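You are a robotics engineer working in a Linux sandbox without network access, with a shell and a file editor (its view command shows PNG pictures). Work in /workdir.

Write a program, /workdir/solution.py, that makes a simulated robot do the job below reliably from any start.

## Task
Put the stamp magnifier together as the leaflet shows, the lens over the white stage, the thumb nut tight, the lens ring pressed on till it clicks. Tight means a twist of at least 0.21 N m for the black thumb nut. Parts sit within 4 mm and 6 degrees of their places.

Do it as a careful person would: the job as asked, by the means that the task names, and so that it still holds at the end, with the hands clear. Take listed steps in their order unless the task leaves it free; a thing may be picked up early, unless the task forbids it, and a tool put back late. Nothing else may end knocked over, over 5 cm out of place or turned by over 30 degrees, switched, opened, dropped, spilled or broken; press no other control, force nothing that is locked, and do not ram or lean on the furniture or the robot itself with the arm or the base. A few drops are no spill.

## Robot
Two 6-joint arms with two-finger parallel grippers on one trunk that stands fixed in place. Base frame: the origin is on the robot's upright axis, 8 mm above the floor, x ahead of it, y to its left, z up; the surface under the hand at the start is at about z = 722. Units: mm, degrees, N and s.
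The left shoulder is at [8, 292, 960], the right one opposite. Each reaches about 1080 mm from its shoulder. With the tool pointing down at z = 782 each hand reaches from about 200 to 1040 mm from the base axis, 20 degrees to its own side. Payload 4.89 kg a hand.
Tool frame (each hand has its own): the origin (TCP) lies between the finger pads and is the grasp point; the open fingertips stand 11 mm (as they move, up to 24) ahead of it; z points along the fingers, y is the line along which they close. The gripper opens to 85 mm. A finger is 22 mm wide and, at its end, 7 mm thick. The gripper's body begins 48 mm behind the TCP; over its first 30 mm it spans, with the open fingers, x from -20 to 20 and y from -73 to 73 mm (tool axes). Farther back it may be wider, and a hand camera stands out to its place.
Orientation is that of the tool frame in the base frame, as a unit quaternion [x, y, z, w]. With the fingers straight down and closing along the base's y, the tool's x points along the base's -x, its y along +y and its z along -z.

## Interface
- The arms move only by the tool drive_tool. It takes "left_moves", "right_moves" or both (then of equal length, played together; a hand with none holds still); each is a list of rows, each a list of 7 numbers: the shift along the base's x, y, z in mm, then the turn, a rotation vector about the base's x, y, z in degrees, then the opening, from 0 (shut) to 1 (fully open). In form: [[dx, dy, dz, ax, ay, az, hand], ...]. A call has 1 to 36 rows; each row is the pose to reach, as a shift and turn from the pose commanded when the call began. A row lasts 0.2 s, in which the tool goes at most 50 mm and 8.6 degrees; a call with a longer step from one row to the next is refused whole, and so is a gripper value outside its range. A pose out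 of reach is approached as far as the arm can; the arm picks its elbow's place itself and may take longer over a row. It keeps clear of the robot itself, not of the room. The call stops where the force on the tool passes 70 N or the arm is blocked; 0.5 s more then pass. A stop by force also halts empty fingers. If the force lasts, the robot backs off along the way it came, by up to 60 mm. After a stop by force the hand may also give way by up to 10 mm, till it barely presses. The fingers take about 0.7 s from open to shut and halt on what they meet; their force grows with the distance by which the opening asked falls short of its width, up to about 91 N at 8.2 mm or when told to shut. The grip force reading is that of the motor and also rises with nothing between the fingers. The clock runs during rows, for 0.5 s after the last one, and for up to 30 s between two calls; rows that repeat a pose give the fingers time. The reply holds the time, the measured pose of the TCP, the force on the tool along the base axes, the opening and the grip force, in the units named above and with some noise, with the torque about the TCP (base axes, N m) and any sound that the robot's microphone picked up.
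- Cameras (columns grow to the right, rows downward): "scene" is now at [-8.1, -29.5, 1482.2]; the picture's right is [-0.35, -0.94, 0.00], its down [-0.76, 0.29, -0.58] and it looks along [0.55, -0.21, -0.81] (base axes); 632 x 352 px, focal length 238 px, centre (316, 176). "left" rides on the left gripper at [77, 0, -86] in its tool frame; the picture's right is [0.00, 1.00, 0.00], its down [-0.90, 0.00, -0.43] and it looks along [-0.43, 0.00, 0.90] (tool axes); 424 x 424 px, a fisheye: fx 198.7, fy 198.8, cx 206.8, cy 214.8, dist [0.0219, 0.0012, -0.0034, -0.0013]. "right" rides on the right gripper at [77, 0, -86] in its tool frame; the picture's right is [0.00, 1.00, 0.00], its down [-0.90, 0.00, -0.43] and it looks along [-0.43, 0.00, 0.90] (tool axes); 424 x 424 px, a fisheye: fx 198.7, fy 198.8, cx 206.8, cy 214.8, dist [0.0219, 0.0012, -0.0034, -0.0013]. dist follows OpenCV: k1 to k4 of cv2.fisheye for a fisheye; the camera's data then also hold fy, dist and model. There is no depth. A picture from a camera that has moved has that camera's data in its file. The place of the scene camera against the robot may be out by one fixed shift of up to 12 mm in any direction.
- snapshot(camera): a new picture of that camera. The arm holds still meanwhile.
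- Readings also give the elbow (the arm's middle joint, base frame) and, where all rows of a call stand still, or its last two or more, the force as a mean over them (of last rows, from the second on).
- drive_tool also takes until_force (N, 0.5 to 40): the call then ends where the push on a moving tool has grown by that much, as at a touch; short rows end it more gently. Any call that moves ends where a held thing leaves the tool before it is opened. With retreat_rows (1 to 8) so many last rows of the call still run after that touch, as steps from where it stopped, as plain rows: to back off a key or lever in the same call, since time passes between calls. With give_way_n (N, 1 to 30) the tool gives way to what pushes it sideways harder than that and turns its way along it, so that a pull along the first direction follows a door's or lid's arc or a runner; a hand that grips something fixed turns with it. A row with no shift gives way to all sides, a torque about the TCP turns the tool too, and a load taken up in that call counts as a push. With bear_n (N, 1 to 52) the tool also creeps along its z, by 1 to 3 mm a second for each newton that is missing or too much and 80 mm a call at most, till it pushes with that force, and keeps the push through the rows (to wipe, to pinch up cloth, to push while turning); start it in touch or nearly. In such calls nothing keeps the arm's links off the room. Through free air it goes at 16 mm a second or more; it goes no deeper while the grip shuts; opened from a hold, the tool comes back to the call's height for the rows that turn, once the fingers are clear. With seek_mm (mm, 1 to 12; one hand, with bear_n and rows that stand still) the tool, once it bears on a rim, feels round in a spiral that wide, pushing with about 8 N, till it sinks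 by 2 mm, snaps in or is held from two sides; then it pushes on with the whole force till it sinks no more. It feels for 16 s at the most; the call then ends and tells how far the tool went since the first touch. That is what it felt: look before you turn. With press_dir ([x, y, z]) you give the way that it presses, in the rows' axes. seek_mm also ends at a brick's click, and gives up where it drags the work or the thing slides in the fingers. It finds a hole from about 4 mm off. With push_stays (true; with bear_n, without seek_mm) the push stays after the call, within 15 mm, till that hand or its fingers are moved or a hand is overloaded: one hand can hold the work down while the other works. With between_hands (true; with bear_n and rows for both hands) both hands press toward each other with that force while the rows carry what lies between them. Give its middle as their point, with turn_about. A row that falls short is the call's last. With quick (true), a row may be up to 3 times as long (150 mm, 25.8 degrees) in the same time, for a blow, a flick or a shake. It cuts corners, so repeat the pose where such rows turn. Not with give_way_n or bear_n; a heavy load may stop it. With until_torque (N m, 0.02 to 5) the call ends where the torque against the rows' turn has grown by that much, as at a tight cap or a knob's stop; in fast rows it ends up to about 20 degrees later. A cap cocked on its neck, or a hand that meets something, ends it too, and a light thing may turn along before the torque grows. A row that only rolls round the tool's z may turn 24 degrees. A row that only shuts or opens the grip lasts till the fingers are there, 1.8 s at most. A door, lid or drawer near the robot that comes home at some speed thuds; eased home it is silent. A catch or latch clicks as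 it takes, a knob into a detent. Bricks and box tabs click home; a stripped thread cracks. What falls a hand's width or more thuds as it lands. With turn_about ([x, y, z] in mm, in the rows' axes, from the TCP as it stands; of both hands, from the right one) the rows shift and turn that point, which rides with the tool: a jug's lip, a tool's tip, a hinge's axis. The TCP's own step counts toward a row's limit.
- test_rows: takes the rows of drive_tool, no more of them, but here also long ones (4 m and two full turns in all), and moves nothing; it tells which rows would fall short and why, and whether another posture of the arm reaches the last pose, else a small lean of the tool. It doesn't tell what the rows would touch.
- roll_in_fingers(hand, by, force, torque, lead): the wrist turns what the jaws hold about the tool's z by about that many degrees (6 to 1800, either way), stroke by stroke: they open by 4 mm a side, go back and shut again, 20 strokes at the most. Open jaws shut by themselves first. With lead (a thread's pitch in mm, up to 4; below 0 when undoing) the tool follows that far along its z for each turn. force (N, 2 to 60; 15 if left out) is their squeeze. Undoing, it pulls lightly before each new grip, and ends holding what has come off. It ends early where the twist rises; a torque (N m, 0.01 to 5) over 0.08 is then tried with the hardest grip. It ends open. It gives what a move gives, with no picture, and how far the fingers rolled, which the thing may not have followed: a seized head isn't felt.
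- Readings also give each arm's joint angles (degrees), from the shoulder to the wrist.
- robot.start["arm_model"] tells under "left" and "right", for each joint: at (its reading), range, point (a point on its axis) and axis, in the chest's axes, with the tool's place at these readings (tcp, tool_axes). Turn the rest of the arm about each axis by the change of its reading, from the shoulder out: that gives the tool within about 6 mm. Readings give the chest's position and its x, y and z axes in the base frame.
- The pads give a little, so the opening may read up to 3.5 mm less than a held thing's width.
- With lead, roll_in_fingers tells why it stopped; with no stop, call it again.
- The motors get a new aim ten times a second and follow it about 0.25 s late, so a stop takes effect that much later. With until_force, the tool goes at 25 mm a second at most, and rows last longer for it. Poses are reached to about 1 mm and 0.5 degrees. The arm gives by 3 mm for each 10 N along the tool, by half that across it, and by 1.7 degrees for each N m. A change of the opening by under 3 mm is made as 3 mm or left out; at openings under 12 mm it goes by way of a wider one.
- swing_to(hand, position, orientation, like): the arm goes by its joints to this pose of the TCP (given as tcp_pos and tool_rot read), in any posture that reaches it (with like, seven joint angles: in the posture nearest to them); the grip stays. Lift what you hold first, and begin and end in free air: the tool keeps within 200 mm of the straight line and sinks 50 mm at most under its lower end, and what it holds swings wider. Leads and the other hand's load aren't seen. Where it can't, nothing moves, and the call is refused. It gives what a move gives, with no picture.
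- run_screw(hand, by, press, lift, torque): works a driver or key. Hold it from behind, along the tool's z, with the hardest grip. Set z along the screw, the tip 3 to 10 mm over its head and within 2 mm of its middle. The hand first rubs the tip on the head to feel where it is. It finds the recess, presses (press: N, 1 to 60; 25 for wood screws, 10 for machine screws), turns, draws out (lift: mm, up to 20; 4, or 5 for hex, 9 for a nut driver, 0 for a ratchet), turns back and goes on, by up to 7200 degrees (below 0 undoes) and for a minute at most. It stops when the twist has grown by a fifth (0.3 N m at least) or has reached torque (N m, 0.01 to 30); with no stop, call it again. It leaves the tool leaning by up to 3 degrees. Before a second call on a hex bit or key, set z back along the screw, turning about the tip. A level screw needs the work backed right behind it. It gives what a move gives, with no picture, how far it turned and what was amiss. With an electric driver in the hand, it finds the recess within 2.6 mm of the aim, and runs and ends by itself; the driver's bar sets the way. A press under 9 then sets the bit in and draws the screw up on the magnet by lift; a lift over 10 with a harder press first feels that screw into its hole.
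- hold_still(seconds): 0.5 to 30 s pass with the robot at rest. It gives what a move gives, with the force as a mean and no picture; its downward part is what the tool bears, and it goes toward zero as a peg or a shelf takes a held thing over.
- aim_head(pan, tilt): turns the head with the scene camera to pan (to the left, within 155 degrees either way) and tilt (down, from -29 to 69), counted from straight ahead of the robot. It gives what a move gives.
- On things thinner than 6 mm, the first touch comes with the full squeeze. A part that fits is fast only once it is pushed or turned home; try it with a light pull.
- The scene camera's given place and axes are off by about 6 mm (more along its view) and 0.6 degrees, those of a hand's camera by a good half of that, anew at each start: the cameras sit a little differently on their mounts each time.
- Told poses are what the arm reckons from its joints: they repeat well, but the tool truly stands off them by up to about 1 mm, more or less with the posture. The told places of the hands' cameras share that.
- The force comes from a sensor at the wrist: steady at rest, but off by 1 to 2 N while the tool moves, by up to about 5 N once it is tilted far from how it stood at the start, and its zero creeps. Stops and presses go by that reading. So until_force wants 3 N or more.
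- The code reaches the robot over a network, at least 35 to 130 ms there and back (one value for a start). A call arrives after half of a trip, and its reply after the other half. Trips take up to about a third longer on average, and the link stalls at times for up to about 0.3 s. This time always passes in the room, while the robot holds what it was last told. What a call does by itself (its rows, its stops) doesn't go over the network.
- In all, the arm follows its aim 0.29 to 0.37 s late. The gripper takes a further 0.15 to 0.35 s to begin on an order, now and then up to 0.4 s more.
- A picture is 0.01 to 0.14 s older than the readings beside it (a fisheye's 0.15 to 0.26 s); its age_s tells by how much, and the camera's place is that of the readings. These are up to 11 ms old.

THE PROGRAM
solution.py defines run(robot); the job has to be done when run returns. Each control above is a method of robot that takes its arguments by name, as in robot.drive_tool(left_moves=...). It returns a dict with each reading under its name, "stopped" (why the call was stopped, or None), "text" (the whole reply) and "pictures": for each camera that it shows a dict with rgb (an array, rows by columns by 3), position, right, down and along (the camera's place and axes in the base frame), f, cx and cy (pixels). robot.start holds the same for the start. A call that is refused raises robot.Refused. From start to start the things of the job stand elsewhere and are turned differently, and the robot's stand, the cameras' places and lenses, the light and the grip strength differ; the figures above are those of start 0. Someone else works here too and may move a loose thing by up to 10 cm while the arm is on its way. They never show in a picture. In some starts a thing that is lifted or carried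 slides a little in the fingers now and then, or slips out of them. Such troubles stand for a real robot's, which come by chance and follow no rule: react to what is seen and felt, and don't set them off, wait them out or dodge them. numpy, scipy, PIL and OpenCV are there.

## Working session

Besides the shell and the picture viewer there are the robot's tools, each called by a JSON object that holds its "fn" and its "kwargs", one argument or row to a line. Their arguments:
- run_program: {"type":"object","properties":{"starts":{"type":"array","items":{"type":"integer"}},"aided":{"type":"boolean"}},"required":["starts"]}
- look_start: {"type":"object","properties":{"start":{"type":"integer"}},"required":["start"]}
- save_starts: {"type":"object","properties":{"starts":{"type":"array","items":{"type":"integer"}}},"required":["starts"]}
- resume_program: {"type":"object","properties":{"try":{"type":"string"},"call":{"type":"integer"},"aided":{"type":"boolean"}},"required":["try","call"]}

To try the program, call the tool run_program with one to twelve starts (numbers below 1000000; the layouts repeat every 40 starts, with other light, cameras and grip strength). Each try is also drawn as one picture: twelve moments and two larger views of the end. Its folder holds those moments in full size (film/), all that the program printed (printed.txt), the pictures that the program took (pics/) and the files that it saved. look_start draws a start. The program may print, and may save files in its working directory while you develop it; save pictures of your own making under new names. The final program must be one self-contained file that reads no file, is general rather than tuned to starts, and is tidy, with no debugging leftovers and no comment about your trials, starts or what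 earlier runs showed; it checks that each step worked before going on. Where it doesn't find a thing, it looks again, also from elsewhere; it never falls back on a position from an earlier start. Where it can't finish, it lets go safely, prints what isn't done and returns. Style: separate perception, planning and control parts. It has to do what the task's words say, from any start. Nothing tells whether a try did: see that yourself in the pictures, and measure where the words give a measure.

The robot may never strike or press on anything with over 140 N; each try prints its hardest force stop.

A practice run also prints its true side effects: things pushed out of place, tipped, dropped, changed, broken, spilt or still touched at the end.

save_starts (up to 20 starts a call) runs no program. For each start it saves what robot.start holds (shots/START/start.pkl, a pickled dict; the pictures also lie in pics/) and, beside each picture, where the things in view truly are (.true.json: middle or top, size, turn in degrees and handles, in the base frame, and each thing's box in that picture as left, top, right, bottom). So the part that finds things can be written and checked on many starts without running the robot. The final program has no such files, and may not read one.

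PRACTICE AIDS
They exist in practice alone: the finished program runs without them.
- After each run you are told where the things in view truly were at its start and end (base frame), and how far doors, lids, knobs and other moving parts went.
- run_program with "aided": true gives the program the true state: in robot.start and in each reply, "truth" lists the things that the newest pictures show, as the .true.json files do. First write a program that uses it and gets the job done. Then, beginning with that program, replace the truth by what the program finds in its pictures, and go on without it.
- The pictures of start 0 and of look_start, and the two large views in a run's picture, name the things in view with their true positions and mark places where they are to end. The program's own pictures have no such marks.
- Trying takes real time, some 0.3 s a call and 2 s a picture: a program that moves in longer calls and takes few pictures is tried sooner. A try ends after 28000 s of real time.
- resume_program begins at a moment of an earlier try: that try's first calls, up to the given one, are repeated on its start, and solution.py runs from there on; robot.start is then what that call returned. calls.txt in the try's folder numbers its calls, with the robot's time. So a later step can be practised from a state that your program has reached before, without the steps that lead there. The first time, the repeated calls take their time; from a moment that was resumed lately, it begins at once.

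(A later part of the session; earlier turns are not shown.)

```bash
cd /workdir; cat src/60_job.py
```

```text
# ==================================================================================================
# The job
# ==================================================================================================

BOARD_HEIGHT_GUESS = 744.0      # over the robot's base; the search for the board begins here
NUT_LEAD = 1.25
NUT_TORQUES = 0.30, 0.27, 0.25  # N m; the later ones are for pads that slip before the first
RING_FORCE = 63.0
ATTEMPTS = 10                   # at each step

# Where a hand takes pictures from: x, y toward its own side, z and yaw.
SIDE_STATIONS = [(85, 330, 185, 0), (-10, 250, 175, 0), (95, 150, 175, 0)]
BASE_STATIONS = [(0, 0, 150, -90), (60, 0, 150, 0), (0, 0, 150, 90)]
SEARCH_STATIONS = [(85, 330, 170, 0), (-70, 330, 170, 0), (-90, 140, 170, 0), (0, 170, 170, 0),
                   (95, 170, 170, 0), (70, 30, 170, 0)]


class Job:
    def __init__(self, robot):
        self.robot = robot
        self.planner = Planner(Kit(USUAL_SCALE),
                               {side: Calibration(np.eye(4), np.eye(4)) for side in SIDES})
        self.hands = {side: Hand(robot, side, self.planner) for side in SIDES}
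        self.active = self.hands["left"]    # the hand that isn't parked
        self.things = self.planner.things
        self.fitted = []
        self.retries = 0                    # of the present step
        self.troubles = Setback, robot.Refused

    @property
    def kit(self):
        return self.planner.kit

    @property
    def loose(self):
        return [part for part in self.kit.parts if part not in self.fitted]

    def use(self, side):
        """The hand of this side, once the other is out of its way."""
        for hand in self.hands.values():
            if hand.side != side:
                self.park(hand)
        self.active = self.hands[side]
        return self.active

    def use_first(self, plan):
        """A hand for which plan(side) gives a tool pose, the active one if it can, and that pose."""
        for side in sorted(SIDES, key=lambda side: side != self.active.side):
            tool = plan(side)
            if tool is not None:
                return self.use(side), tool
        raise Setback("no hand reaches the magnifier")

    def park(self, hand):
        rest = self.planner.rest_pose(hand.side)
        if length((hand.pose - rest)[:3, 3]) > 25:
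            hand.travel(rest)

    # ---- Finding things --------------------------------------------------------------------------

    def find_bench(self):
        """Get a first idea of where the board lies."""
        if self.retries:
            self.robot.aim_head(pan=(0, 20, -20)[self.retries % 3], tilt=50)
        unknown = Calibration(np.eye(4), np.eye(4))
        views = [View(self.robot.snapshot(camera="scene")["pictures"]["scene"], unknown)]
        views += [hand.look() for hand in self.hands.values()]
        bench = spot_bench(views, BOARD_HEIGHT_GUESS)
        for hand in self.hands.values():
            hand.calibration.bench, hand.calibration.mount = bench, np.eye(4)

    def views_from(self, hand, stations):
        """Pictures from those of the stations that a hand reaches."""
        sign, views = SIDES[hand.side], []
        hand.asked = FULL_OPENING
        for x, y, z, yaw in stations:
            yaw += (0, 25, -25)[self.retries % 3]
            poses = (tool_pose((x - back, sign * y, z), sign * yaw) for back in range(0, 121, 20))
            pose = next((pose for pose in poses if self.planner.reaches(hand.side, pose, 10)), None)
            if pose is not None:
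                hand.travel(pose)
                views.append(hand.look())
        return views

    def measure_bench(self, hand):
        """Measure the bench, the kit's scale and the camera's mount. Returns the views taken."""
        fit = functools.partial(calibrate, hand.calibration)
        views = self.views_from(hand, SIDE_STATIONS)
        scale, _ = fit(views, self.kit.scale, (16, 12, 8, 5), (10, 10, 2), size=0.03)
        views += self.views_from(hand, BASE_STATIONS)
        scale, _ = fit(views, scale, (12, 8, 5), (5, 5, 1), (2, 0.1), 0.02)
        scale, share = fit(views, scale, (5, 4, 3, 2, 1.5), (5, 5, 1), (3, 0.4), 0.02)
        if share < SURE:
            raise Setback("the board and the base aren't where they seemed to be")
        self.planner.kit = Kit(scale)
        return views

    def touch_base(self, hand, view):
        """Find the base plate's height under the fingertips, which pictures alone leave open."""
        hand.asked = 12
        tool = self.planner.probing_pose(hand.asked)
        hand.travel(shift(z=20) @ tool)
        if not hand.feel(shift(z=-14) @ tool):
            raise Setback("the fingers don't meet the base")
        hand.rise(2.5)
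        hand.feel(shift(z=-6) @ hand.pose, pace=0.7)
        hand.calibration.lift(hand.pose[2, 3] - tool[2, 3], view)
        hand.move(shift(z=115) @ tool)

    def survey(self):
        """Measure the bench with each hand and find the parts."""
        self.find_bench()
        views, scales = [], []
        for side in SIDES:
            views += self.measure_bench(self.use(side))
            self.touch_base(self.active, views[-1])
            scales.append(self.kit.scale)
        self.planner.kit = Kit(np.mean(scales))
        self.note(detect(self.kit, self.loose, views))

    def follow_bench(self, views):
        """Allow for the board having slid on the table."""
        drift, share = bench_drift(self.kit.assembly(self.fitted), views)
        if share < LIKELY:
            raise Setback("the base isn't seen where it was")
        for hand in self.hands.values():
            hand.calibration.bench = hand.calibration.bench @ drift

    def note(self, sightings):
        """Keep the best sighting of each part, unless a far better one is known."""
        for part in self.loose:
            new = best_of(sighting for sighting in sightings if sighting.part is part)
            if new and (part not in self.things or new.score > 0.8 * self.things[part].score):
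                self.things[part] = new

    def look_at(self, place, height, sides=SIDES):
        """Two pictures of a place from different directions."""
        tools = {side: self.hands[side].pose for side in sides}
        side, poses = self.planner.viewpoints(place, height, tools, self.retries)
        hand, views = self.use(side), []
        hand.asked = FULL_OPENING
        for pose in poses:
            hand.travel(pose)
            views.append(hand.look())
        return views

    def candidates(self, part):
        """Where a part may be: where it was, then round that place, then anywhere in reach."""
        def seen_in(views):
            found = detect(self.kit, self.loose, views, [self.things[each] for each in self.fitted])
            self.note([sighting for sighting in found if sighting.part is not part])
            return [sighting for sighting in found if sighting.part is part]

        last = self.things.get(part)
        if last and last.score:
            yield last
        if last:
            yield from seen_in(self.look_at(last.centre * [1, 1, 0], 150))[:2]
        yield from seen_in([view for side in SIDES
                            for view in self.views_from(self.use(side), SEARCH_STATIONS)])[:4]

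    def inspect(self, guess):
        """Look closely where a part should be. Returns a sighting, or None if it isn't there."""
        part = guess.part
        self.things[part] = guess
        views = self.look_at(guess.centre, 45)
        del self.things[part]
        found = best_of([examine(self.kit, other, guess.centre, 14, views, other is not part, 4)
                         for other in self.loose])
        return levelled(self.kit, found) if found.part is part and found.score > LIKELY else None

    def locate(self, part):
        """Find a loose part, wherever it has got to."""
        best = None
        for found in filter(None, map(self.inspect, self.candidates(part))):
            confirmed = best and length(found.centre - best.centre) < 3
            best = best_of([found, best or found])
            if found.score > SURE or confirmed and best.score > FAIR:
                break
        if not best:
            raise Setback(f"the {part.name} is nowhere to be seen")
        self.things[part] = best
        return best

    def inspect_home(self, part):
        """Look at a part's place on the magnifier. Returns a sighting, or None if it is empty."""
        views = self.look_at(part.centre(part.home), 50, [self.active.side])
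        self.follow_bench(views)
        found = examine_home(self.kit, part, views)
        return found if found.score > FAIR else None

    # ---- Handling the parts ----------------------------------------------------------------------

    def pick(self, sighting, grasp):
        """Take a part, if a last picture shows it still there."""
        part, hand = sighting.part, self.use(grasp.side)
        hand.asked = max(grasp.opening, min(hand.asked, grasp.width + 30))
        before = grasp.tool @ shift(z=-STAND_OFF)
        hand.travel(before)
        last = refine(self.kit, part, sighting.pose, [hand.look()], [2, 2, 0.2, 0.2, 0.2, 1])
        if last.score < 0.4 * sighting.score or length(last.centre - sighting.centre) > 3.5:
            raise Setback(f"the {part.name} is no longer where it was seen")
        hand.asked = grasp.opening
        hand.move(before)
        hand.feel(grasp.tool, pace=5.0, force=7.0)
        if length((hand.pose - grasp.tool)[:3, 3]) > 2.5:
            raise Setback(f"the fingers met something on their way to the {part.name}")
        hand.settle(grasp.tool)
        hand.close_on(part, grasp, 9 if part is self.kit.arm else 7)
        grasp.held[[0, 2], 3] = (inverse(hand.pose) @ sighting.pose)[[0, 2], 3]
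        self.lift(hand)
        return hand

    def lift(self, hand):
        """Raise the held part off its ground, or off the magnifier."""
        part, pose = hand.part, hand.pose @ hand.grasp.held
        offset = (pose - part.home)[:3, 3]
        engaged = length(offset[:2]) < 15 and -3 < offset[2] < part.entry
        hand.rise(15 + (part.entry - offset[2] if engaged else 0))

    def put_down(self, hand, tool):
        part, held = hand.part, hand.grasp.held
        hand.travel(shift(z=SAG + 10) @ tool)
        hand.feel(shift(z=-3) @ tool)
        self.things[part] = Sighting(part, hand.pose @ held, LIKELY)
        hand.let_go()
        hand.move(hand.pose @ shift(z=-STAND_OFF), pace=15.0)

    def fetch(self, part, sighting=None):
        """Get a part into a hand the right way up, putting it down in between where needed."""
        for _ in range(5):
            sighting = sighting or self.locate(part)
            tools = {side: hand.pose for side, hand in self.hands.items()}
            grasp = (self.planner.direct_grasp(sighting, {self.active.side: self.active.pose})
                     or self.planner.direct_grasp(sighting, tools))
            if grasp:
                return self.pick(sighting, grasp)
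            grasp, tool = self.planner.restaging(sighting)
            self.put_down(self.pick(sighting, grasp), tool)
            sighting = None
        raise Setback(f"the {part.name} doesn't come to lie the right way up")

    def check_hold(self, hand):
        """Measure how far the held part has slid down in the fingers, and allow for it."""
        part, held = hand.part, hand.grasp.held
        seen = examine_hold(part, held, hand.pose, hand.look())
        across, _, down = seen.centre - part.centre(held)
        if abs(across) > 4 or length(rotation_vector(inverse(held) @ seen.pose)) > 12:
            raise Setback(f"the {part.name} has turned in the fingers")
        if down > 2.5:
            held[2, 3] += down

    def insert(self, hand):
        """Lower the held part into its place, feeling for the opening if it lands on a rim."""
        part, grasp = hand.part, hand.grasp
        goal = self.planner.fitting_pose(hand.side, part, grasp.held, grasp.width + 14)

        def gap():
            return (hand.pose @ grasp.held - part.home)[2, 3]

        hand.travel(shift(z=part.entry + part.grip_depth + 4) @ goal)
        self.check_hold(hand)
        hand.settle(shift(z=hand.pose[2, 3] - goal[2, 3] - gap() + part.entry + 5) @ goal)
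        hand.feel(shift(z=-3) @ goal, pace=4.0)
        slack = part.run + min(0.72 * (part.entry - part.run), 0.7 * max(part.grip_depth, 8))
        for _ in range(3):
            if gap() > part.run + 1.5:
                hand.bear()
            if slack < gap() < part.entry - 4:
                self.check_hold(hand)
            if gap() < slack:
                return
            before = gap()
            hand.seek(4 if before > part.entry - 4 else 2)
            if gap() > before - 2:
                break
        if gap() > slack:
            raise Setback(f"the {part.name} doesn't go into its place")

    # ---- The steps -------------------------------------------------------------------------------

    def place(self, part):
        """Put a part in its place and see that it sits there."""
        last = self.things.get(part)
        found = self.inspect_home(part) if self.retries else None
        if last and length((last.pose - part.home)[:2, 3]) > 40:
            found = None
        if not (found and found.at_home()):
            hand = self.fetch(part, found)
            self.insert(hand)
            self.things[part] = Sighting(part, hand.pose @ hand.grasp.held, 0.0)
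            hand.let_go()
            hand.rise(35)
            found = self.inspect_home(part)
        if not (found and found.at_home()):
            raise Setback(f"the {part.name} isn't seen in its place")
        self.things[part] = found
        self.fitted.append(part)

    def tighten(self):
        """Run the nut down, and see that it stands the torque and sits on the collar."""
        nut = self.kit.nut
        opening, torque = 2 * nut.radius + 14, NUT_TORQUES[min(self.retries, 2)]
        held = inverse(tool_pose((0, 0, fingertip(2 * nut.radius))))
        hand, tool = self.use_first(
            lambda side: self.planner.fitting_pose(side, nut, held, opening))
        grip = shift(*self.things[nut].centre - nut.centre(nut.home)) @ tool
        hand.asked = opening
        hand.travel(shift(z=STAND_OFF) @ grip)
        if hand.feel(grip, pace=5.0, force=7.0):
            raise Setback("the fingers met something on their way to the thumb nut")
        hand.settle(grip)
        stood = 0
        for _ in range(7):
            seated = stood or grip[2, 3] < tool[2, 3] + 3.5
            met = hand.screw(240 if seated else 1800, 60 if seated else 35, torque, NUT_LEAD)
            stood = stood + 1 if met else 0
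            if stood == 2 or hand.pose[2, 3] < tool[2, 3] - 3.5:
                break
        hand.rise(40)
        found = self.inspect_home(nut)
        self.things[nut] = found or self.things[nut]
        if stood < 2 or not found or found.pose[2, 3] > nut.home[2, 3] + 3.5:
            raise Setback("the thumb nut doesn't come tight on the collar")

    def press(self):
        """Press the ring with both fingertips till it clicks, and see that it sits on the cup."""
        ring = self.kit.ring
        opening = 2 * ring.solids[1].bore
        hand, tool = self.use_first(lambda side: self.planner.pressing_pose(side, opening))
        hand.asked = opening
        hand.travel(shift(z=10) @ tool)
        hand.settle(shift(z=10) @ tool)
        if not hand.feel(shift(z=-5) @ tool, pace=2.0):
            raise Setback("the fingers don't meet the lens ring")
        zero, force, depth = hand.reading("force")[2], 0.0, 0.0
        while not self.clicked() and force < RING_FORCE - 3 and depth < 30:
            step = min(0.22 * (RING_FORCE - force), 6.0)
            force, depth = hand.push(step) - zero, depth + step
            if hand.reply["stopped"]:
                break
        hand.push(-depth - 5)
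        hand.set_opening(FULL_OPENING)
        hand.rise(25)
        if not self.clicked():
            raise Setback("the lens ring doesn't click")
        found = self.inspect_home(ring)
        if not (found and found.at_home()):
            raise Setback("the lens ring isn't seen on the cup")

    def clicked(self):
        return any(hand.clicks for hand in self.hands.values())

    def recover(self):
        """Get the working hand empty and into free air; what it holds goes back where it lay."""
        hand = self.active
        try:
            if hand.grasp:
                self.lift(hand)
                self.put_down(hand, hand.grasp.tool)
            elif self.planner.clearances(hand.side, hand.pose, hand.opening)[0] < 10:
                hand.follow([hand.pose @ shift(z=-STAND_OFF)], 15.0)
        except self.troubles as trouble:
            print(f"Setback: {trouble}")

    def attempt(self, step, *arguments):
        for self.retries in range(ATTEMPTS):
            try:
                return step(*arguments)
            except self.troubles as trouble:
                print(f"Setback: {trouble}")
                self.recover()
                if self.active.grasp or self.retries == ATTEMPTS - 1:
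                    raise

    def run(self):
        undone = ["tighten the thumb nut", "press the lens ring on"]
        try:
            self.attempt(self.survey)
            for part in self.kit.parts:
                for hand in self.hands.values():
                    hand.clicks = 0
                self.attempt(self.place, part)
                if part in (self.kit.nut, self.kit.ring):
                    self.attempt(self.tighten if part is self.kit.nut else self.press)
                    undone.pop(0)
            print("The magnifier is assembled: the nut is tight and the ring has clicked.")
        except self.troubles:
            print("Not done:", ", ".join([f"fit the {part.name}" for part in self.loose] + undone))
        for hand in self.hands.values():
            self.park(hand)


def run(robot):
    Job(robot).run()
```

```bash
cd /workdir; cat src/10_geometry.py src/20_models.py src/30_perception.py
```

```text
"""Assemble the stamp magnifier with a two-armed robot.

The program has five parts: models of the kit and of the hand, perception, planning, control and
the job itself. Lengths are in mm and angles in degrees; a pose is a 4 x 4 matrix. Unless said
otherwise, poses are in the bench frame: its origin lies on the board under the middle of the
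magnifier's base, x points away from the robot, y from the post to the seat and z up.
"""

import functools
import itertools
from dataclasses import dataclass

import cv2
import numpy as np
from numpy.lib.stride_tricks import sliding_window_view
from scipy.spatial.transform import Rotation


# ==================================================================================================
# Geometry
# ==================================================================================================

UP = np.array([0.0, 0.0, 1.0])


def shift(x=0.0, y=0.0, z=0.0):
    pose = np.eye(4)
    pose[:3, 3] = x, y, z
    return pose


def turn(x=0.0, y=0.0, z=0.0):
    """The pose that turns by this rotation vector."""
    pose = np.eye(4)
    pose[:3, :3] = cv2.Rodrigues(np.radians([x, y, z]))[0]
    return pose


def inverse(pose):
    return np.linalg.inv(pose)


def carry(pose, points):
    """Points (n x 3) moved by a pose, or by each of a stack of poses."""
    return points @ np.swapaxes(pose[..., :3, :3], -1, -2) + pose[..., None, :3, 3]


def length(vectors):
    return np.sqrt(np.einsum("...i,...i", vectors, vectors))


def unit(vectors):
    return vectors / (length(vectors)[..., None] + 1e-12)


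def rotation_vector(pose):
    return Rotation.from_matrix(pose[:3, :3]).as_rotvec(degrees=True)


def angle_between(first, second):
    return float(np.degrees(np.arccos(np.clip(first @ second, -1, 1))))


def turn_onto(source, target):
    """The shortest turn that takes one unit vector to another."""
    axis = np.cross(source, target)
    if length(axis) < 1e-9:
        axis = np.cross(source, np.eye(3)[np.argmin(abs(source))])
    return turn(*unit(axis) * angle_between(source, target))


def tilt_of(pose):
    return angle_between(pose[:3, 2], UP)


def wrap(angle):
    return (angle + 180) % 360 - 180


def ramp(value, zero, one):
    return np.clip((value - zero) / (one - zero), 0, 1)


def grid(*axes):
    """All combinations of the values along the axes, as an array of points."""
    return np.stack(np.meshgrid(*axes, indexing="ij"), -1).astype(float)
# ==================================================================================================
# Models
# ==================================================================================================

EDGE_SPACING = 3.5      # between the sampled points of an edge
GRAZE = 0.4             # a sight line may cut this deep into a solid and still pass


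def slab(start, step, low, high):
    """The stretch of the lines start + t * step that lies between two bounds."""
    step = np.where(abs(step) < 1e-9, 1e-9, step)
    first, second = (low - start) / step, (high - start) / step
    return np.minimum(first, second), np.maximum(first, second)


def line_samples(start, end, size):
    """Points and tangents along straight edges of the given size."""
    count = int(np.clip(size / EDGE_SPACING, 2, 60))
    share = ((np.arange(count) + 1) / (count + 1))[:, None]
    points = start[..., None, :] + share * (end - start)[..., None, :]
    return np.concatenate(np.broadcast_arrays(points, unit(end - start)[..., None, :]), -1)


class Tube:
    """An upright hollow cylinder; a full one if its bore radius is 0."""

    def __init__(self, bore, radius, bottom, top, x=0.0, y=0.0):
        self.bore, self.radius, self.bottom, self.top = bore, radius, bottom, top
        self.axis = np.array([x, y, 0.0])

    def shifted(self, x, y, z):
        return Tube(self.bore, self.radius, self.bottom + z, self.top + z, *self.axis[:2] + (x, y))

    def circle(self, radius, height, spacing):
        angle = np.linspace(0, 2 * np.pi, max(10, int(2 * np.pi * radius / spacing)), False)
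        cos, sin, zero = np.cos(angle), np.sin(angle), 0 * angle
        return np.c_[self.axis + np.c_[radius * cos, radius * sin, zero + height], -sin, cos, zero]

    def creases(self, spacing=EDGE_SPACING):
        return np.vstack([self.circle(radius, height, spacing)
                          for radius in (self.radius, self.bore) if radius
                          for height in (self.bottom, self.top)])

    def outlines(self, eyes):
        """The two sides of the cylinder as each of the eyes sees them."""
        offset = eyes[:, :2] - self.axis[:2]
        bearing = np.arctan2(offset[:, 1], offset[:, 0])
        spread = np.arccos(self.radius / np.maximum(length(offset), self.radius))
        sides = [self.axis + self.radius * np.c_[np.cos(angle), np.sin(angle), 0 * angle]
                 for angle in (bearing - spread, bearing + spread)]
        return [line_samples(side + self.bottom * UP, side + self.top * UP, self.top - self.bottom)
                for side in sides]

    def skin(self, spacing):
        heights = np.linspace(self.bottom, self.top, 3 + int((self.top - self.bottom) / spacing))
        rings = [(self.radius, height) for height in heights]
        rings += [((self.bore + self.radius) / 2, height) for height in (self.bottom, self.top)]
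        return np.vstack([self.circle(*ring, spacing)[:, :3] for ring in rings])

    def distance(self, points):
        radial = length(points[..., :2] - self.axis[:2])
        across = radial - self.radius
        if self.bore:
            across = np.maximum(across, self.bore - radial)
        along = np.maximum(self.bottom - points[..., 2], points[..., 2] - self.top)
        return np.where(np.minimum(across, along) > 0, np.hypot(across, along),
                        np.maximum(across, along))

    def blocks(self, points, sight):
        """Whether the solid lies on the lines from the points to points + sight."""
        start, step = points[..., :2] - self.axis[:2], sight[..., :2]
        square = length(step) ** 2 + 1e-9
        nearest = -np.einsum("...i,...i", start, step) / square
        miss = length(start) ** 2 - nearest ** 2 * square
        enter, leave = slab(points[..., 2], sight[..., 2], self.bottom + GRAZE, self.top - GRAZE)
        chord = np.sqrt(np.maximum((self.radius - GRAZE) ** 2 - miss, 0) / square)
        enter = np.maximum(np.maximum(enter, nearest - chord), 0)
        leave = np.minimum(np.minimum(leave, nearest + chord), 1)
        chord = np.sqrt(np.maximum((self.bore + GRAZE) ** 2 - miss, 0) / square)
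        return (enter < leave) & ((enter < nearest - chord) | (leave > nearest + chord))


class Box:
    """A block along the axes."""

    def __init__(self, x0, x1, y0, y1, z0, z1):
        self.low, self.high = np.sort(np.array([[x0, y0, z0], [x1, y1, z1]], float), 0)
        self.corners = grid(*zip(self.low, self.high)).reshape(-1, 3)

    def shifted(self, *offset):
        return Box(*np.c_[self.low + offset, self.high + offset].ravel())

    def creases(self):
        return np.vstack([line_samples(start, end, length(end - start))
                          for start, end in itertools.combinations(self.corners, 2)
                          if np.count_nonzero(start != end) == 1])

    def outlines(self, eyes):
        return []

    def skin(self, spacing):
        points = grid(*[np.linspace(low, high, 2 + int((high - low) / spacing))
                        for low, high in zip(self.low, self.high)]).reshape(-1, 3)
        return points[self.distance(points) > -1e-6]

    def distance(self, points):
        beyond = np.maximum(self.low - points, points - self.high)
        deepest = np.maximum(np.maximum(beyond[..., 0], beyond[..., 1]), beyond[..., 2])
        return length(np.maximum(beyond, 0)) + np.minimum(deepest, 0)

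    def blocks(self, points, sight):
        enter, leave = slab(points, sight, self.low + GRAZE, self.high - GRAZE)
        return np.maximum(enter.max(-1), 0) < np.minimum(leave.min(-1), 1)


class Shape:
    """A union of solids."""

    def __init__(self, *solids):
        self.solids = solids
        self.creases = np.vstack([solid.creases() for solid in solids])

    def edges(self, eyes):
        """For each eye, the points and tangents of all edges, whether hidden or not."""
        edges = [np.broadcast_to(self.creases, (len(eyes), *self.creases.shape))]
        edges += [outline for solid in self.solids for outline in solid.outlines(eyes)]
        return np.split(np.concatenate(edges, 1), 2, -1)

    def hides(self, points, eyes):
        sight = eyes[..., None, :] - points
        return np.any([solid.blocks(points, sight) for solid in self.solids], 0)

    def distance(self, points):
        return np.min([solid.distance(points) for solid in self.solids], 0)

    def prominence(self, points, tangents, eyes):
        """How much each edge point counts when it is looked for in a picture."""
        return np.ones(points.shape[:-1])


class Part(Shape):
    """A loose part. Its frame has z along its axis, 0 at its foot; its first solid is gripped."""

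    def __init__(self, name, finish, solids, home, entry, cover, reversible=False, run=0.0):
        super().__init__(*solids)
        self.name, self.finish, self.body = name, finish, solids[0]
        self.home = home                # its pose in the finished magnifier
        self.entry = entry              # how far over its home it first meets what takes it
        self.cover = cover              # how much of its foot the fingers must leave free
        self.reversible = reversible    # whether either end may be up
        self.run = run                  # how far over its home it stays till it is screwed down
        self.round = isinstance(self.body, Tube)
        self.skin = np.vstack([solid.skin(5) for solid in solids])
        self.height = self.skin[:, 2].max()
        self.grip_depth = self.height - cover
        self.radius = self.skin[:, 1].max()
        self.middle = self.height / 2 * UP
        self.hull = Shape(*[Tube(0, solid.radius, solid.bottom, solid.top)
                            if isinstance(solid, Tube) else solid for solid in solids])

    def centre(self, pose):
        return carry(pose, self.middle[None])[0]

    def outward(self, points, tangents, eyes):
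        """For edge points on the outline the way out of it, and 0 for all others."""
        sight = unit(points - eyes[:, None])
        across, behind = unit(np.cross(sight, tangents)), points + 200 * sight
        inside = [1.0 * self.hull.hides(behind + 1.2 * side * across, eyes) for side in (-1, 1)]
        return across * (inside[0] - inside[1])[..., None]

    def prominence(self, points, tangents, eyes):
        if self.finish != "black":
            return super().prominence(points, tangents, eyes)
        return 0.3 + 0.7 * length(self.outward(points, tangents, eyes))


class Kit:
    """The magnifier kit. Its proportions are fixed; its scale has to be measured."""

    def __init__(self, scale):
        def tube(*sizes):
            return Tube(*np.multiply(sizes, scale))

        def box(*sizes):
            return Box(*np.multiply(sizes, scale))

        def part(name, finish, solids, y, z, entry, cover, **traits):
            return Part(name, finish, solids, shift(0, y * scale, z * scale), entry * scale,
                        cover * scale, **traits)

        seat, post = 32.0, -40.0
        self.scale = scale
        self.board = box(-80, 170, -310, 310, -14, 0)
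        self.plate = box(-54, 54, -82, 82, 4, 13.5)
        fixed = (self.board, self.plate, tube(25.5, 30.5, 13.5, 19.5, 0, seat),
                 box(-5, 5, post - 5, post + 5, 13.5, 85), tube(0, 3.8, 85, 111, 0, post))
        self.landmarks = Shape(*fixed)
        self.bench = Shape(*fixed, tube(0, 5, 0, 14, -20.5, 224.7))
        self.table_height = self.board.low[2]
        self.disc = part("stage disc", "enamel", [tube(20, 24, 0, 15), tube(0, 20.5, 0, 15)],
                         seat, 13.8, entry=6, cover=7)
        self.sleeve = part("height sleeve", "black", [tube(7.3, 10.8, 0, 60)],
                           post, 13.8, entry=97, cover=36, reversible=True)
        self.arm = part("lens arm", "brass",
                        [box(-10.7, 10.7, -85, -23, 0, 14), tube(22.3, 25.8, 0, 20),
                         tube(17.6, 22.8, 0, 13.5), box(-5.2, 5.2, -77.2, -66.8, 0, 14)],
                        seat, 73.8, entry=37, cover=1.5)
        self.collar = part("steel collar", "steel", [tube(4.3, 11, 0, 9)],
                           post, 86.5, entry=25, cover=2, reversible=True)
        self.nut = part("black thumb nut", "black", [tube(4, 14, 5, 15), tube(4, 8.6, 0, 5.5)],
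                        post, 95, entry=16, cover=5, run=7.5)
        self.lens = part("magnifier lens", "glass", [tube(18.7, 22, 0, 14)],
                         seat, 86.5, entry=7, cover=8, reversible=True)
        self.ring = part("lens ring", "steel", [tube(26.3, 29.5, 0, 17), tube(18.3, 29, 14, 17)],
                         seat, 87, entry=14, cover=4)
        self.parts = (self.disc, self.sleeve, self.arm, self.collar, self.nut, self.lens, self.ring)

    def assembly(self, parts):
        """The board and the base with these parts in their places."""
        return Shape(*self.landmarks.solids, *[solid.shifted(*part.home[:3, 3])
                                               for part in parts for solid in part.solids])

    def ground(self, places):
        """The height of what carries a thing at these places: base plate, board or table."""
        def over(box):
            return np.all((places[..., :2] > box.low[:2]) & (places[..., :2] < box.high[:2]), -1)

        return np.select([over(self.plate), over(self.board)], [self.plate.high[2], 0.0],
                         self.table_height)

    def over_ground(self, points):
        """The distance of points from the table, the board and the base plate."""
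        return np.min([points[..., 2] - self.table_height, self.board.distance(points),
                       self.plate.distance(points)], 0)


FULL_OPENING = 85.0
PAD_HALF_WIDTH = 11.0
CAMERA_ON_TOOL = np.array([77.0, 0.0, -86.0])
DOWN = turn(y=180)      # the tool pointing down, with its camera toward the robot


def fingertip(opening):
    """How far the fingertips stand ahead of the TCP; the fingers swing on parallel links."""
    return np.sqrt(57.15 ** 2 - (opening / 2 - 5) ** 2) - 32.1


def finger_boxes(opening):
    """Blocks round the fingers and their links, in the tool frame."""
    tip, pad = fingertip(opening), opening / 2
    boxes = [Box(-20, 20, -70, 70, -90, -64)]
    for side in (-1, 1):
        boxes += [Box(-11, 11, side * pad, side * (pad + 8), tip - 21, tip),
                  Box(-12, 12, side * pad, side * (pad + 17), tip - 39, tip - 21),
                  Box(-19, 19, side * pad, side * (pad + 31), tip - 55, tip - 39),
                  Box(-19, 19, side * pad / 1.5, side * min(pad + 45, 73), -64, tip - 55)]
    return boxes
# ==================================================================================================
# Perception
# ==================================================================================================

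OPPONENT = np.float32([[0.3, 0.55, 0.15], [1, -1, 0], [0.35, 0.35, -0.7]])
FISHEYE_RADIUS = 220    # pixels of the image circle that are of use
USUAL_SCALE = 0.96


@dataclass
class Calibration:
    """What one arm has measured: where the bench stands, and how its camera really sits."""
    bench: np.ndarray   # the bench frame in the robot's base frame
    mount: np.ndarray   # the true camera frame in the told one

    def lift(self, height, view):
        """Raise the bench, and with it the camera as it stood for this view."""
        self.bench = shift(z=height) @ self.bench
        self.mount = inverse(view.told) @ shift(z=height) @ view.told @ self.mount


class View:
    """A picture with its camera. A hand camera also needs the tool's pose and opening."""

    def __init__(self, picture, calibration, tool=None, opening=FULL_OPENING):
        self.picture, self.calibration = picture, calibration
        axes = np.array([picture[name] for name in ("right", "down", "along")]).T
        self.told = shift(*picture["position"])
        self.told[:3, :3] = Rotation.from_matrix(axes).as_matrix()
        self.rgb = np.float32(picture["rgb"])
        self.clear = np.ones(self.rgb.shape[:2], np.uint8)
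        if tool is not None:
            self.mask_hand(inverse(self.told @ calibration.mount) @ tool, opening)
        colour = self.rgb @ OPPONENT.T
        colour = np.dstack([cv2.GaussianBlur(colour[..., 0], (0, 0), 0.6),
                            cv2.GaussianBlur(colour[..., 1:], (0, 0), 1.0)])
        level = cv2.GaussianBlur(colour[..., 0], (0, 0), 6)[..., None] + 25
        self.slope_x = cv2.Sobel(colour, -1, 1, 0) / (8 * level)
        self.slope_y = cv2.Sobel(colour, -1, 0, 1) / (8 * level)
        xx, yy = (self.slope_x ** 2).sum(-1), (self.slope_y ** 2).sum(-1)
        xy = (self.slope_x * self.slope_y).sum(-1)
        self.grain = float(5 * np.median((xx + yy)[self.clear > 0]) + 0.015 ** 2)
        # Per pixel: the doubled direction of the edge through it, and how sure that edge is.
        self.edge_map = np.dstack([xx - yy, 2 * xy, xx + yy]) / (xx + yy + self.grain)[..., None]

    def mask_hand(self, tool_in_camera, opening):
        self.clear[:] = 0
        centre = round(self.picture["cx"]), round(self.picture["cy"])
        cv2.circle(self.clear, centre, FISHEYE_RADIUS, 1, -1)
        for box in finger_boxes(opening):
            outline = cv2.convexHull(np.int32(self.pixels(carry(tool_in_camera, box.skin(12)))))
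            cv2.fillConvexPoly(self.clear, outline, 0)
        self.clear = cv2.erode(self.clear, np.ones((5, 5), np.uint8), borderValue=0)

    @property
    def pose(self):
        return inverse(self.calibration.bench) @ self.told @ self.calibration.mount

    def tones(self):
        """Per pixel: brightness, redness and yellowness, as logarithms against the board's felt."""
        pixels = self.project(Kit(USUAL_SCALE).board.skin(20) * [0.9, 0.9, 0])
        felt = sample(self.rgb, pixels)[self.shows(pixels)]
        felt = np.median(felt if len(felt) > 20 else self.rgb[self.clear > 0], 0)
        red, green, blue = cv2.split(np.log((cv2.GaussianBlur(self.rgb, (0, 0), 0.6) + 4)
                                            / (felt + 4)))
        return np.dstack([green, red - green, green - blue])

    def blackness(self):
        """Per pixel: how much it looks like black plastic, whose gloss is bluer than the felt."""
        brightness, redness, yellowness = cv2.split(self.tones)
        return ramp(brightness + 2.5 * abs(redness) + 1.8 * yellowness.clip(-0.3, 0), -0.3, -0.75)

    def pixels(self, points):
        """Where points of the camera's frame show in the picture."""
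        lens = self.picture
        if lens.get("model") == "fisheye":
            radial = length(points[..., :2]) + 1e-9
            angle = np.arctan2(radial, points[..., 2])
            gain = angle * np.polyval([*lens["dist"][::-1], 1], angle ** 2) / radial
        else:
            gain = 1 / np.maximum(points[..., 2], 1)
        focal = np.array([lens["f"], lens.get("fy", lens["f"])])
        return points[..., :2] * gain[..., None] * focal + [lens["cx"], lens["cy"]]

    def project(self, points):
        return self.pixels(carry(inverse(self.pose), points))

    def shows(self, pixels):
        return sample(self.clear, pixels, cv2.INTER_NEAREST) > 0

    def trace(self, shape, in_camera):
        """A shape's edges for a stack of poses: points, pixels, normals, weights (0 if hidden)."""
        eyes = inverse(in_camera)[:, :3, 3]
        points, tangents = shape.edges(eyes)
        pixels = self.pixels(carry(in_camera, points))
        along = self.pixels(carry(in_camera, points + 0.1 * tangents)) - pixels
        side_on = length(np.cross(tangents, unit(eyes[:, None] - points))) > 0.25
        in_sight = side_on & self.shows(pixels) & ~shape.hides(points, eyes)
        return (points, pixels, unit(along)[..., ::-1] * [-1, 1],
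                in_sight * shape.prominence(points, tangents, eyes))

    def match(self, pixels, normals, reach):
        """For each model point, the way along its normal to the best edge, and its quality."""
        steps = np.arange(-reach - 0.5, reach + 0.51, 0.25)
        line = pixels[:, None] + steps[:, None] * normals[:, None]
        slope_x = sample(self.slope_x, line, cv2.INTER_CUBIC)
        slope_y = sample(self.slope_y, line, cv2.INTER_CUBIC)
        across = slope_x * normals[:, 0, None, None] + slope_y * normals[:, 1, None, None]
        across = cv2.GaussianBlur((across ** 2).sum(-1), (5, 1), 1.2)
        total = cv2.GaussianBlur((slope_x ** 2 + slope_y ** 2).sum(-1), (5, 1), 1.2)[:, 1:-1]
        before, here, after, steps = across[:, :-2], across[:, 1:-1], across[:, 2:], steps[1:-1]
        quality = np.clip((4 * here - 3 * total) / (total + self.grain), 0, 1)
        quality *= (here > before) & (here >= after)
        choice = np.argmax(quality * here ** 0.25 * np.exp(-(steps / reach) ** 2), 1)
        best = np.arange(len(choice)), choice
        fine = (before - after)[best] / (2 * (before - 2 * here + after)[best] - 1e-12)
        return steps[choice] + 0.25 * np.clip(fine, -1, 1), quality[best]


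def sample(image, pixels, method=cv2.INTER_LINEAR):
    """The image's values at an array of pixels."""
    rows = np.float32(pixels).reshape(-1, pixels.shape[-2], 2)
    return cv2.remap(image, rows, None, method).reshape(pixels.shape[:-1] + image.shape[2:])


def all_round(weights, normals, groups):
    """The sum of the weights of edge points, less where a group's edges all run the same way."""
    x, y = normals.T
    total, *doubled = (np.bincount(groups, weights * term) for term in (1, x * x - y * y, 2 * x * y))
    return np.sqrt(np.maximum(total ** 2 - np.hypot(*doubled) ** 2, 0)).sum()


def fit_edges(shape, views, in_camera, spread, reaches, occluders=()):
    """Adjust some values, 0 at first, until a shape's edges lie on those of the pictures.

    in_camera(view, values) is the shape's pose in a camera's frame, spread tells how far each value
    is expected to be off, and each reach (in pixels) makes one round of matching. Returns the
    values and the share of the edges in sight that was met.
    """
    spread = np.array(spread, float)
    values, share = np.zeros(len(spread)), 0.0
    for reach in reaches:
        rows = []
        for index, view in enumerate(views):
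            pose = in_camera(view, values)
            points, pixels, normals, counts = (item[0] for item in view.trace(shape, pose[None]))
            in_sight = counts > 0
            for other, other_pose in occluders:
                camera = inverse(other_pose) @ view.pose
                in_sight &= ~other.hides(carry(camera @ pose, points), camera[:3, 3])
            if not in_sight.any():
                continue
            points, pixels, normals = points[in_sight], pixels[in_sight], normals[in_sight]
            nudged = np.array([in_camera(view, values + step) for step in np.diag(spread) * 1e-3])
            effect = ((view.pixels(carry(nudged, points)) - pixels) * normals).sum(-1).T / 1e-3
            rows.append((effect, *view.match(pixels, normals, reach), counts[in_sight], normals,
                         np.full(len(points), index)))
        if not rows:
            break
        effect, gap, quality, counts, normals, owner = map(np.concatenate, zip(*rows))
        quality = quality * counts
        step = np.zeros(len(spread))
        for _ in range(5):
            weight = 2 * quality / (1 + ((gap - effect @ step) / (0.3 * reach)) ** 2)
            step = np.linalg.solve(effect.T @ (effect * weight[:, None]) + np.eye(len(spread)),
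                                   effect.T @ (weight * gap) - values / spread)
        values = values + step * spread
        met = quality * np.exp(-0.5 * (gap - effect @ step) ** 2)
        share = all_round(met, normals, owner) / (all_round(counts, normals, owner) + 5)
    return values, share


# ---- The bench -----------------------------------------------------------------------------------

def spot_bench(views, height):
    """Look for a green plate on a pale board on brown wood, at about this height.

    Returns the bench frame in the robot's base frame, good to a centimetre or two.
    """
    kit, cell = Kit(USUAL_SCALE), 5.0
    floor = grid(np.arange(150, 1250, cell), np.arange(-850, 850, cell), [height])[:, :, 0]
    maps = []
    for view in views:
        pixels = view.pixels(carry(inverse(view.told), floor))
        colour, seen = np.log(sample(view.rgb, pixels) + 8), np.float32(view.shows(pixels))
        maps.append(np.dstack([colour[..., 0] - colour[..., 1], colour[..., 1], seen])
                    * seen[..., None])
    offsets = grid(*[np.arange(-72, 73) * cell] * 2, [0])[:, :, 0]
    best = -np.inf, None
    for yaw in range(-30, 31, 3):
        local = carry(turn(z=-yaw), offsets)[..., :2]
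        plate, board = (np.maximum(box.low[:2] - local, local - box.high[:2]).max(-1)
                        for box in (kit.plate, kit.board))
        zones = (plate < 0, (plate > 0) & (plate < 22), (board < 0) & (board > -22),
                 (board > 0) & (board < 22))
        score = 0
        for layers in maps:
            sums = [cv2.filter2D(layers, -1, np.float32(zone / zone.sum()),
                                 borderType=cv2.BORDER_CONSTANT) for zone in zones]
            green, near, rim, wood = (item[..., :2] / (item[..., 2:] + 1e-3) for item in sums)
            contrasts = np.dstack([near - green, (wood - rim) * [1, -1]])
            seen = np.min([item[..., 2] for item in sums], 0).clip(0)
            score = score + seen * contrasts.clip(0).prod(-1) ** 0.25
        if score.max() > best[0]:
            best = score.max(), shift(*floor.reshape(-1, 3)[score.argmax()]) @ turn(z=yaw)
    return best[1]


def calibrate(calibration, views, scale, reaches, place, mount=(1e-3, 1e-3), size=1e-6):
    """Fit the board and the base to one hand's views, and update its calibration.

    place (sideways, height, yaw), mount (shift, turn) and size tell how far these may be off.
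    Returns the kit's scale and the share of the edges that was met.
    """
    def bench(values):
        return calibration.bench @ shift(*values[:3]) @ turn(z=values[3])

    def camera(values):
        return calibration.mount @ shift(*values[4:7]) @ turn(*values[7:10])

    def in_camera(view, values):
        stretch = np.diag([1 + values[10]] * 3 + [1])
        return inverse(view.told @ camera(values)) @ bench(values) @ stretch

    spread = [place[0], *place, *np.repeat(mount, 3), size]
    values, share = fit_edges(Kit(scale).landmarks, views, in_camera, spread, reaches)
    calibration.bench, calibration.mount = bench(values), camera(values)
    return scale * (1 + values[10]), share


def bench_drift(assembly, views):
    """How the board has slid on the table since it was measured, and the share of edges met."""
    def drift(values):
        return shift(*values[:2]) @ turn(z=values[2])

    fits = [fit_edges(assembly, views, lambda view, values: inverse(view.pose) @ drift(values),
                      [8, 8, 3], (20, 12, 8, 5, 3, 2, 1.5)[first:]) for first in (0, 2, 4)]
    values, share = max(fits, key=lambda fit: fit[1])
    return drift(values), share
```

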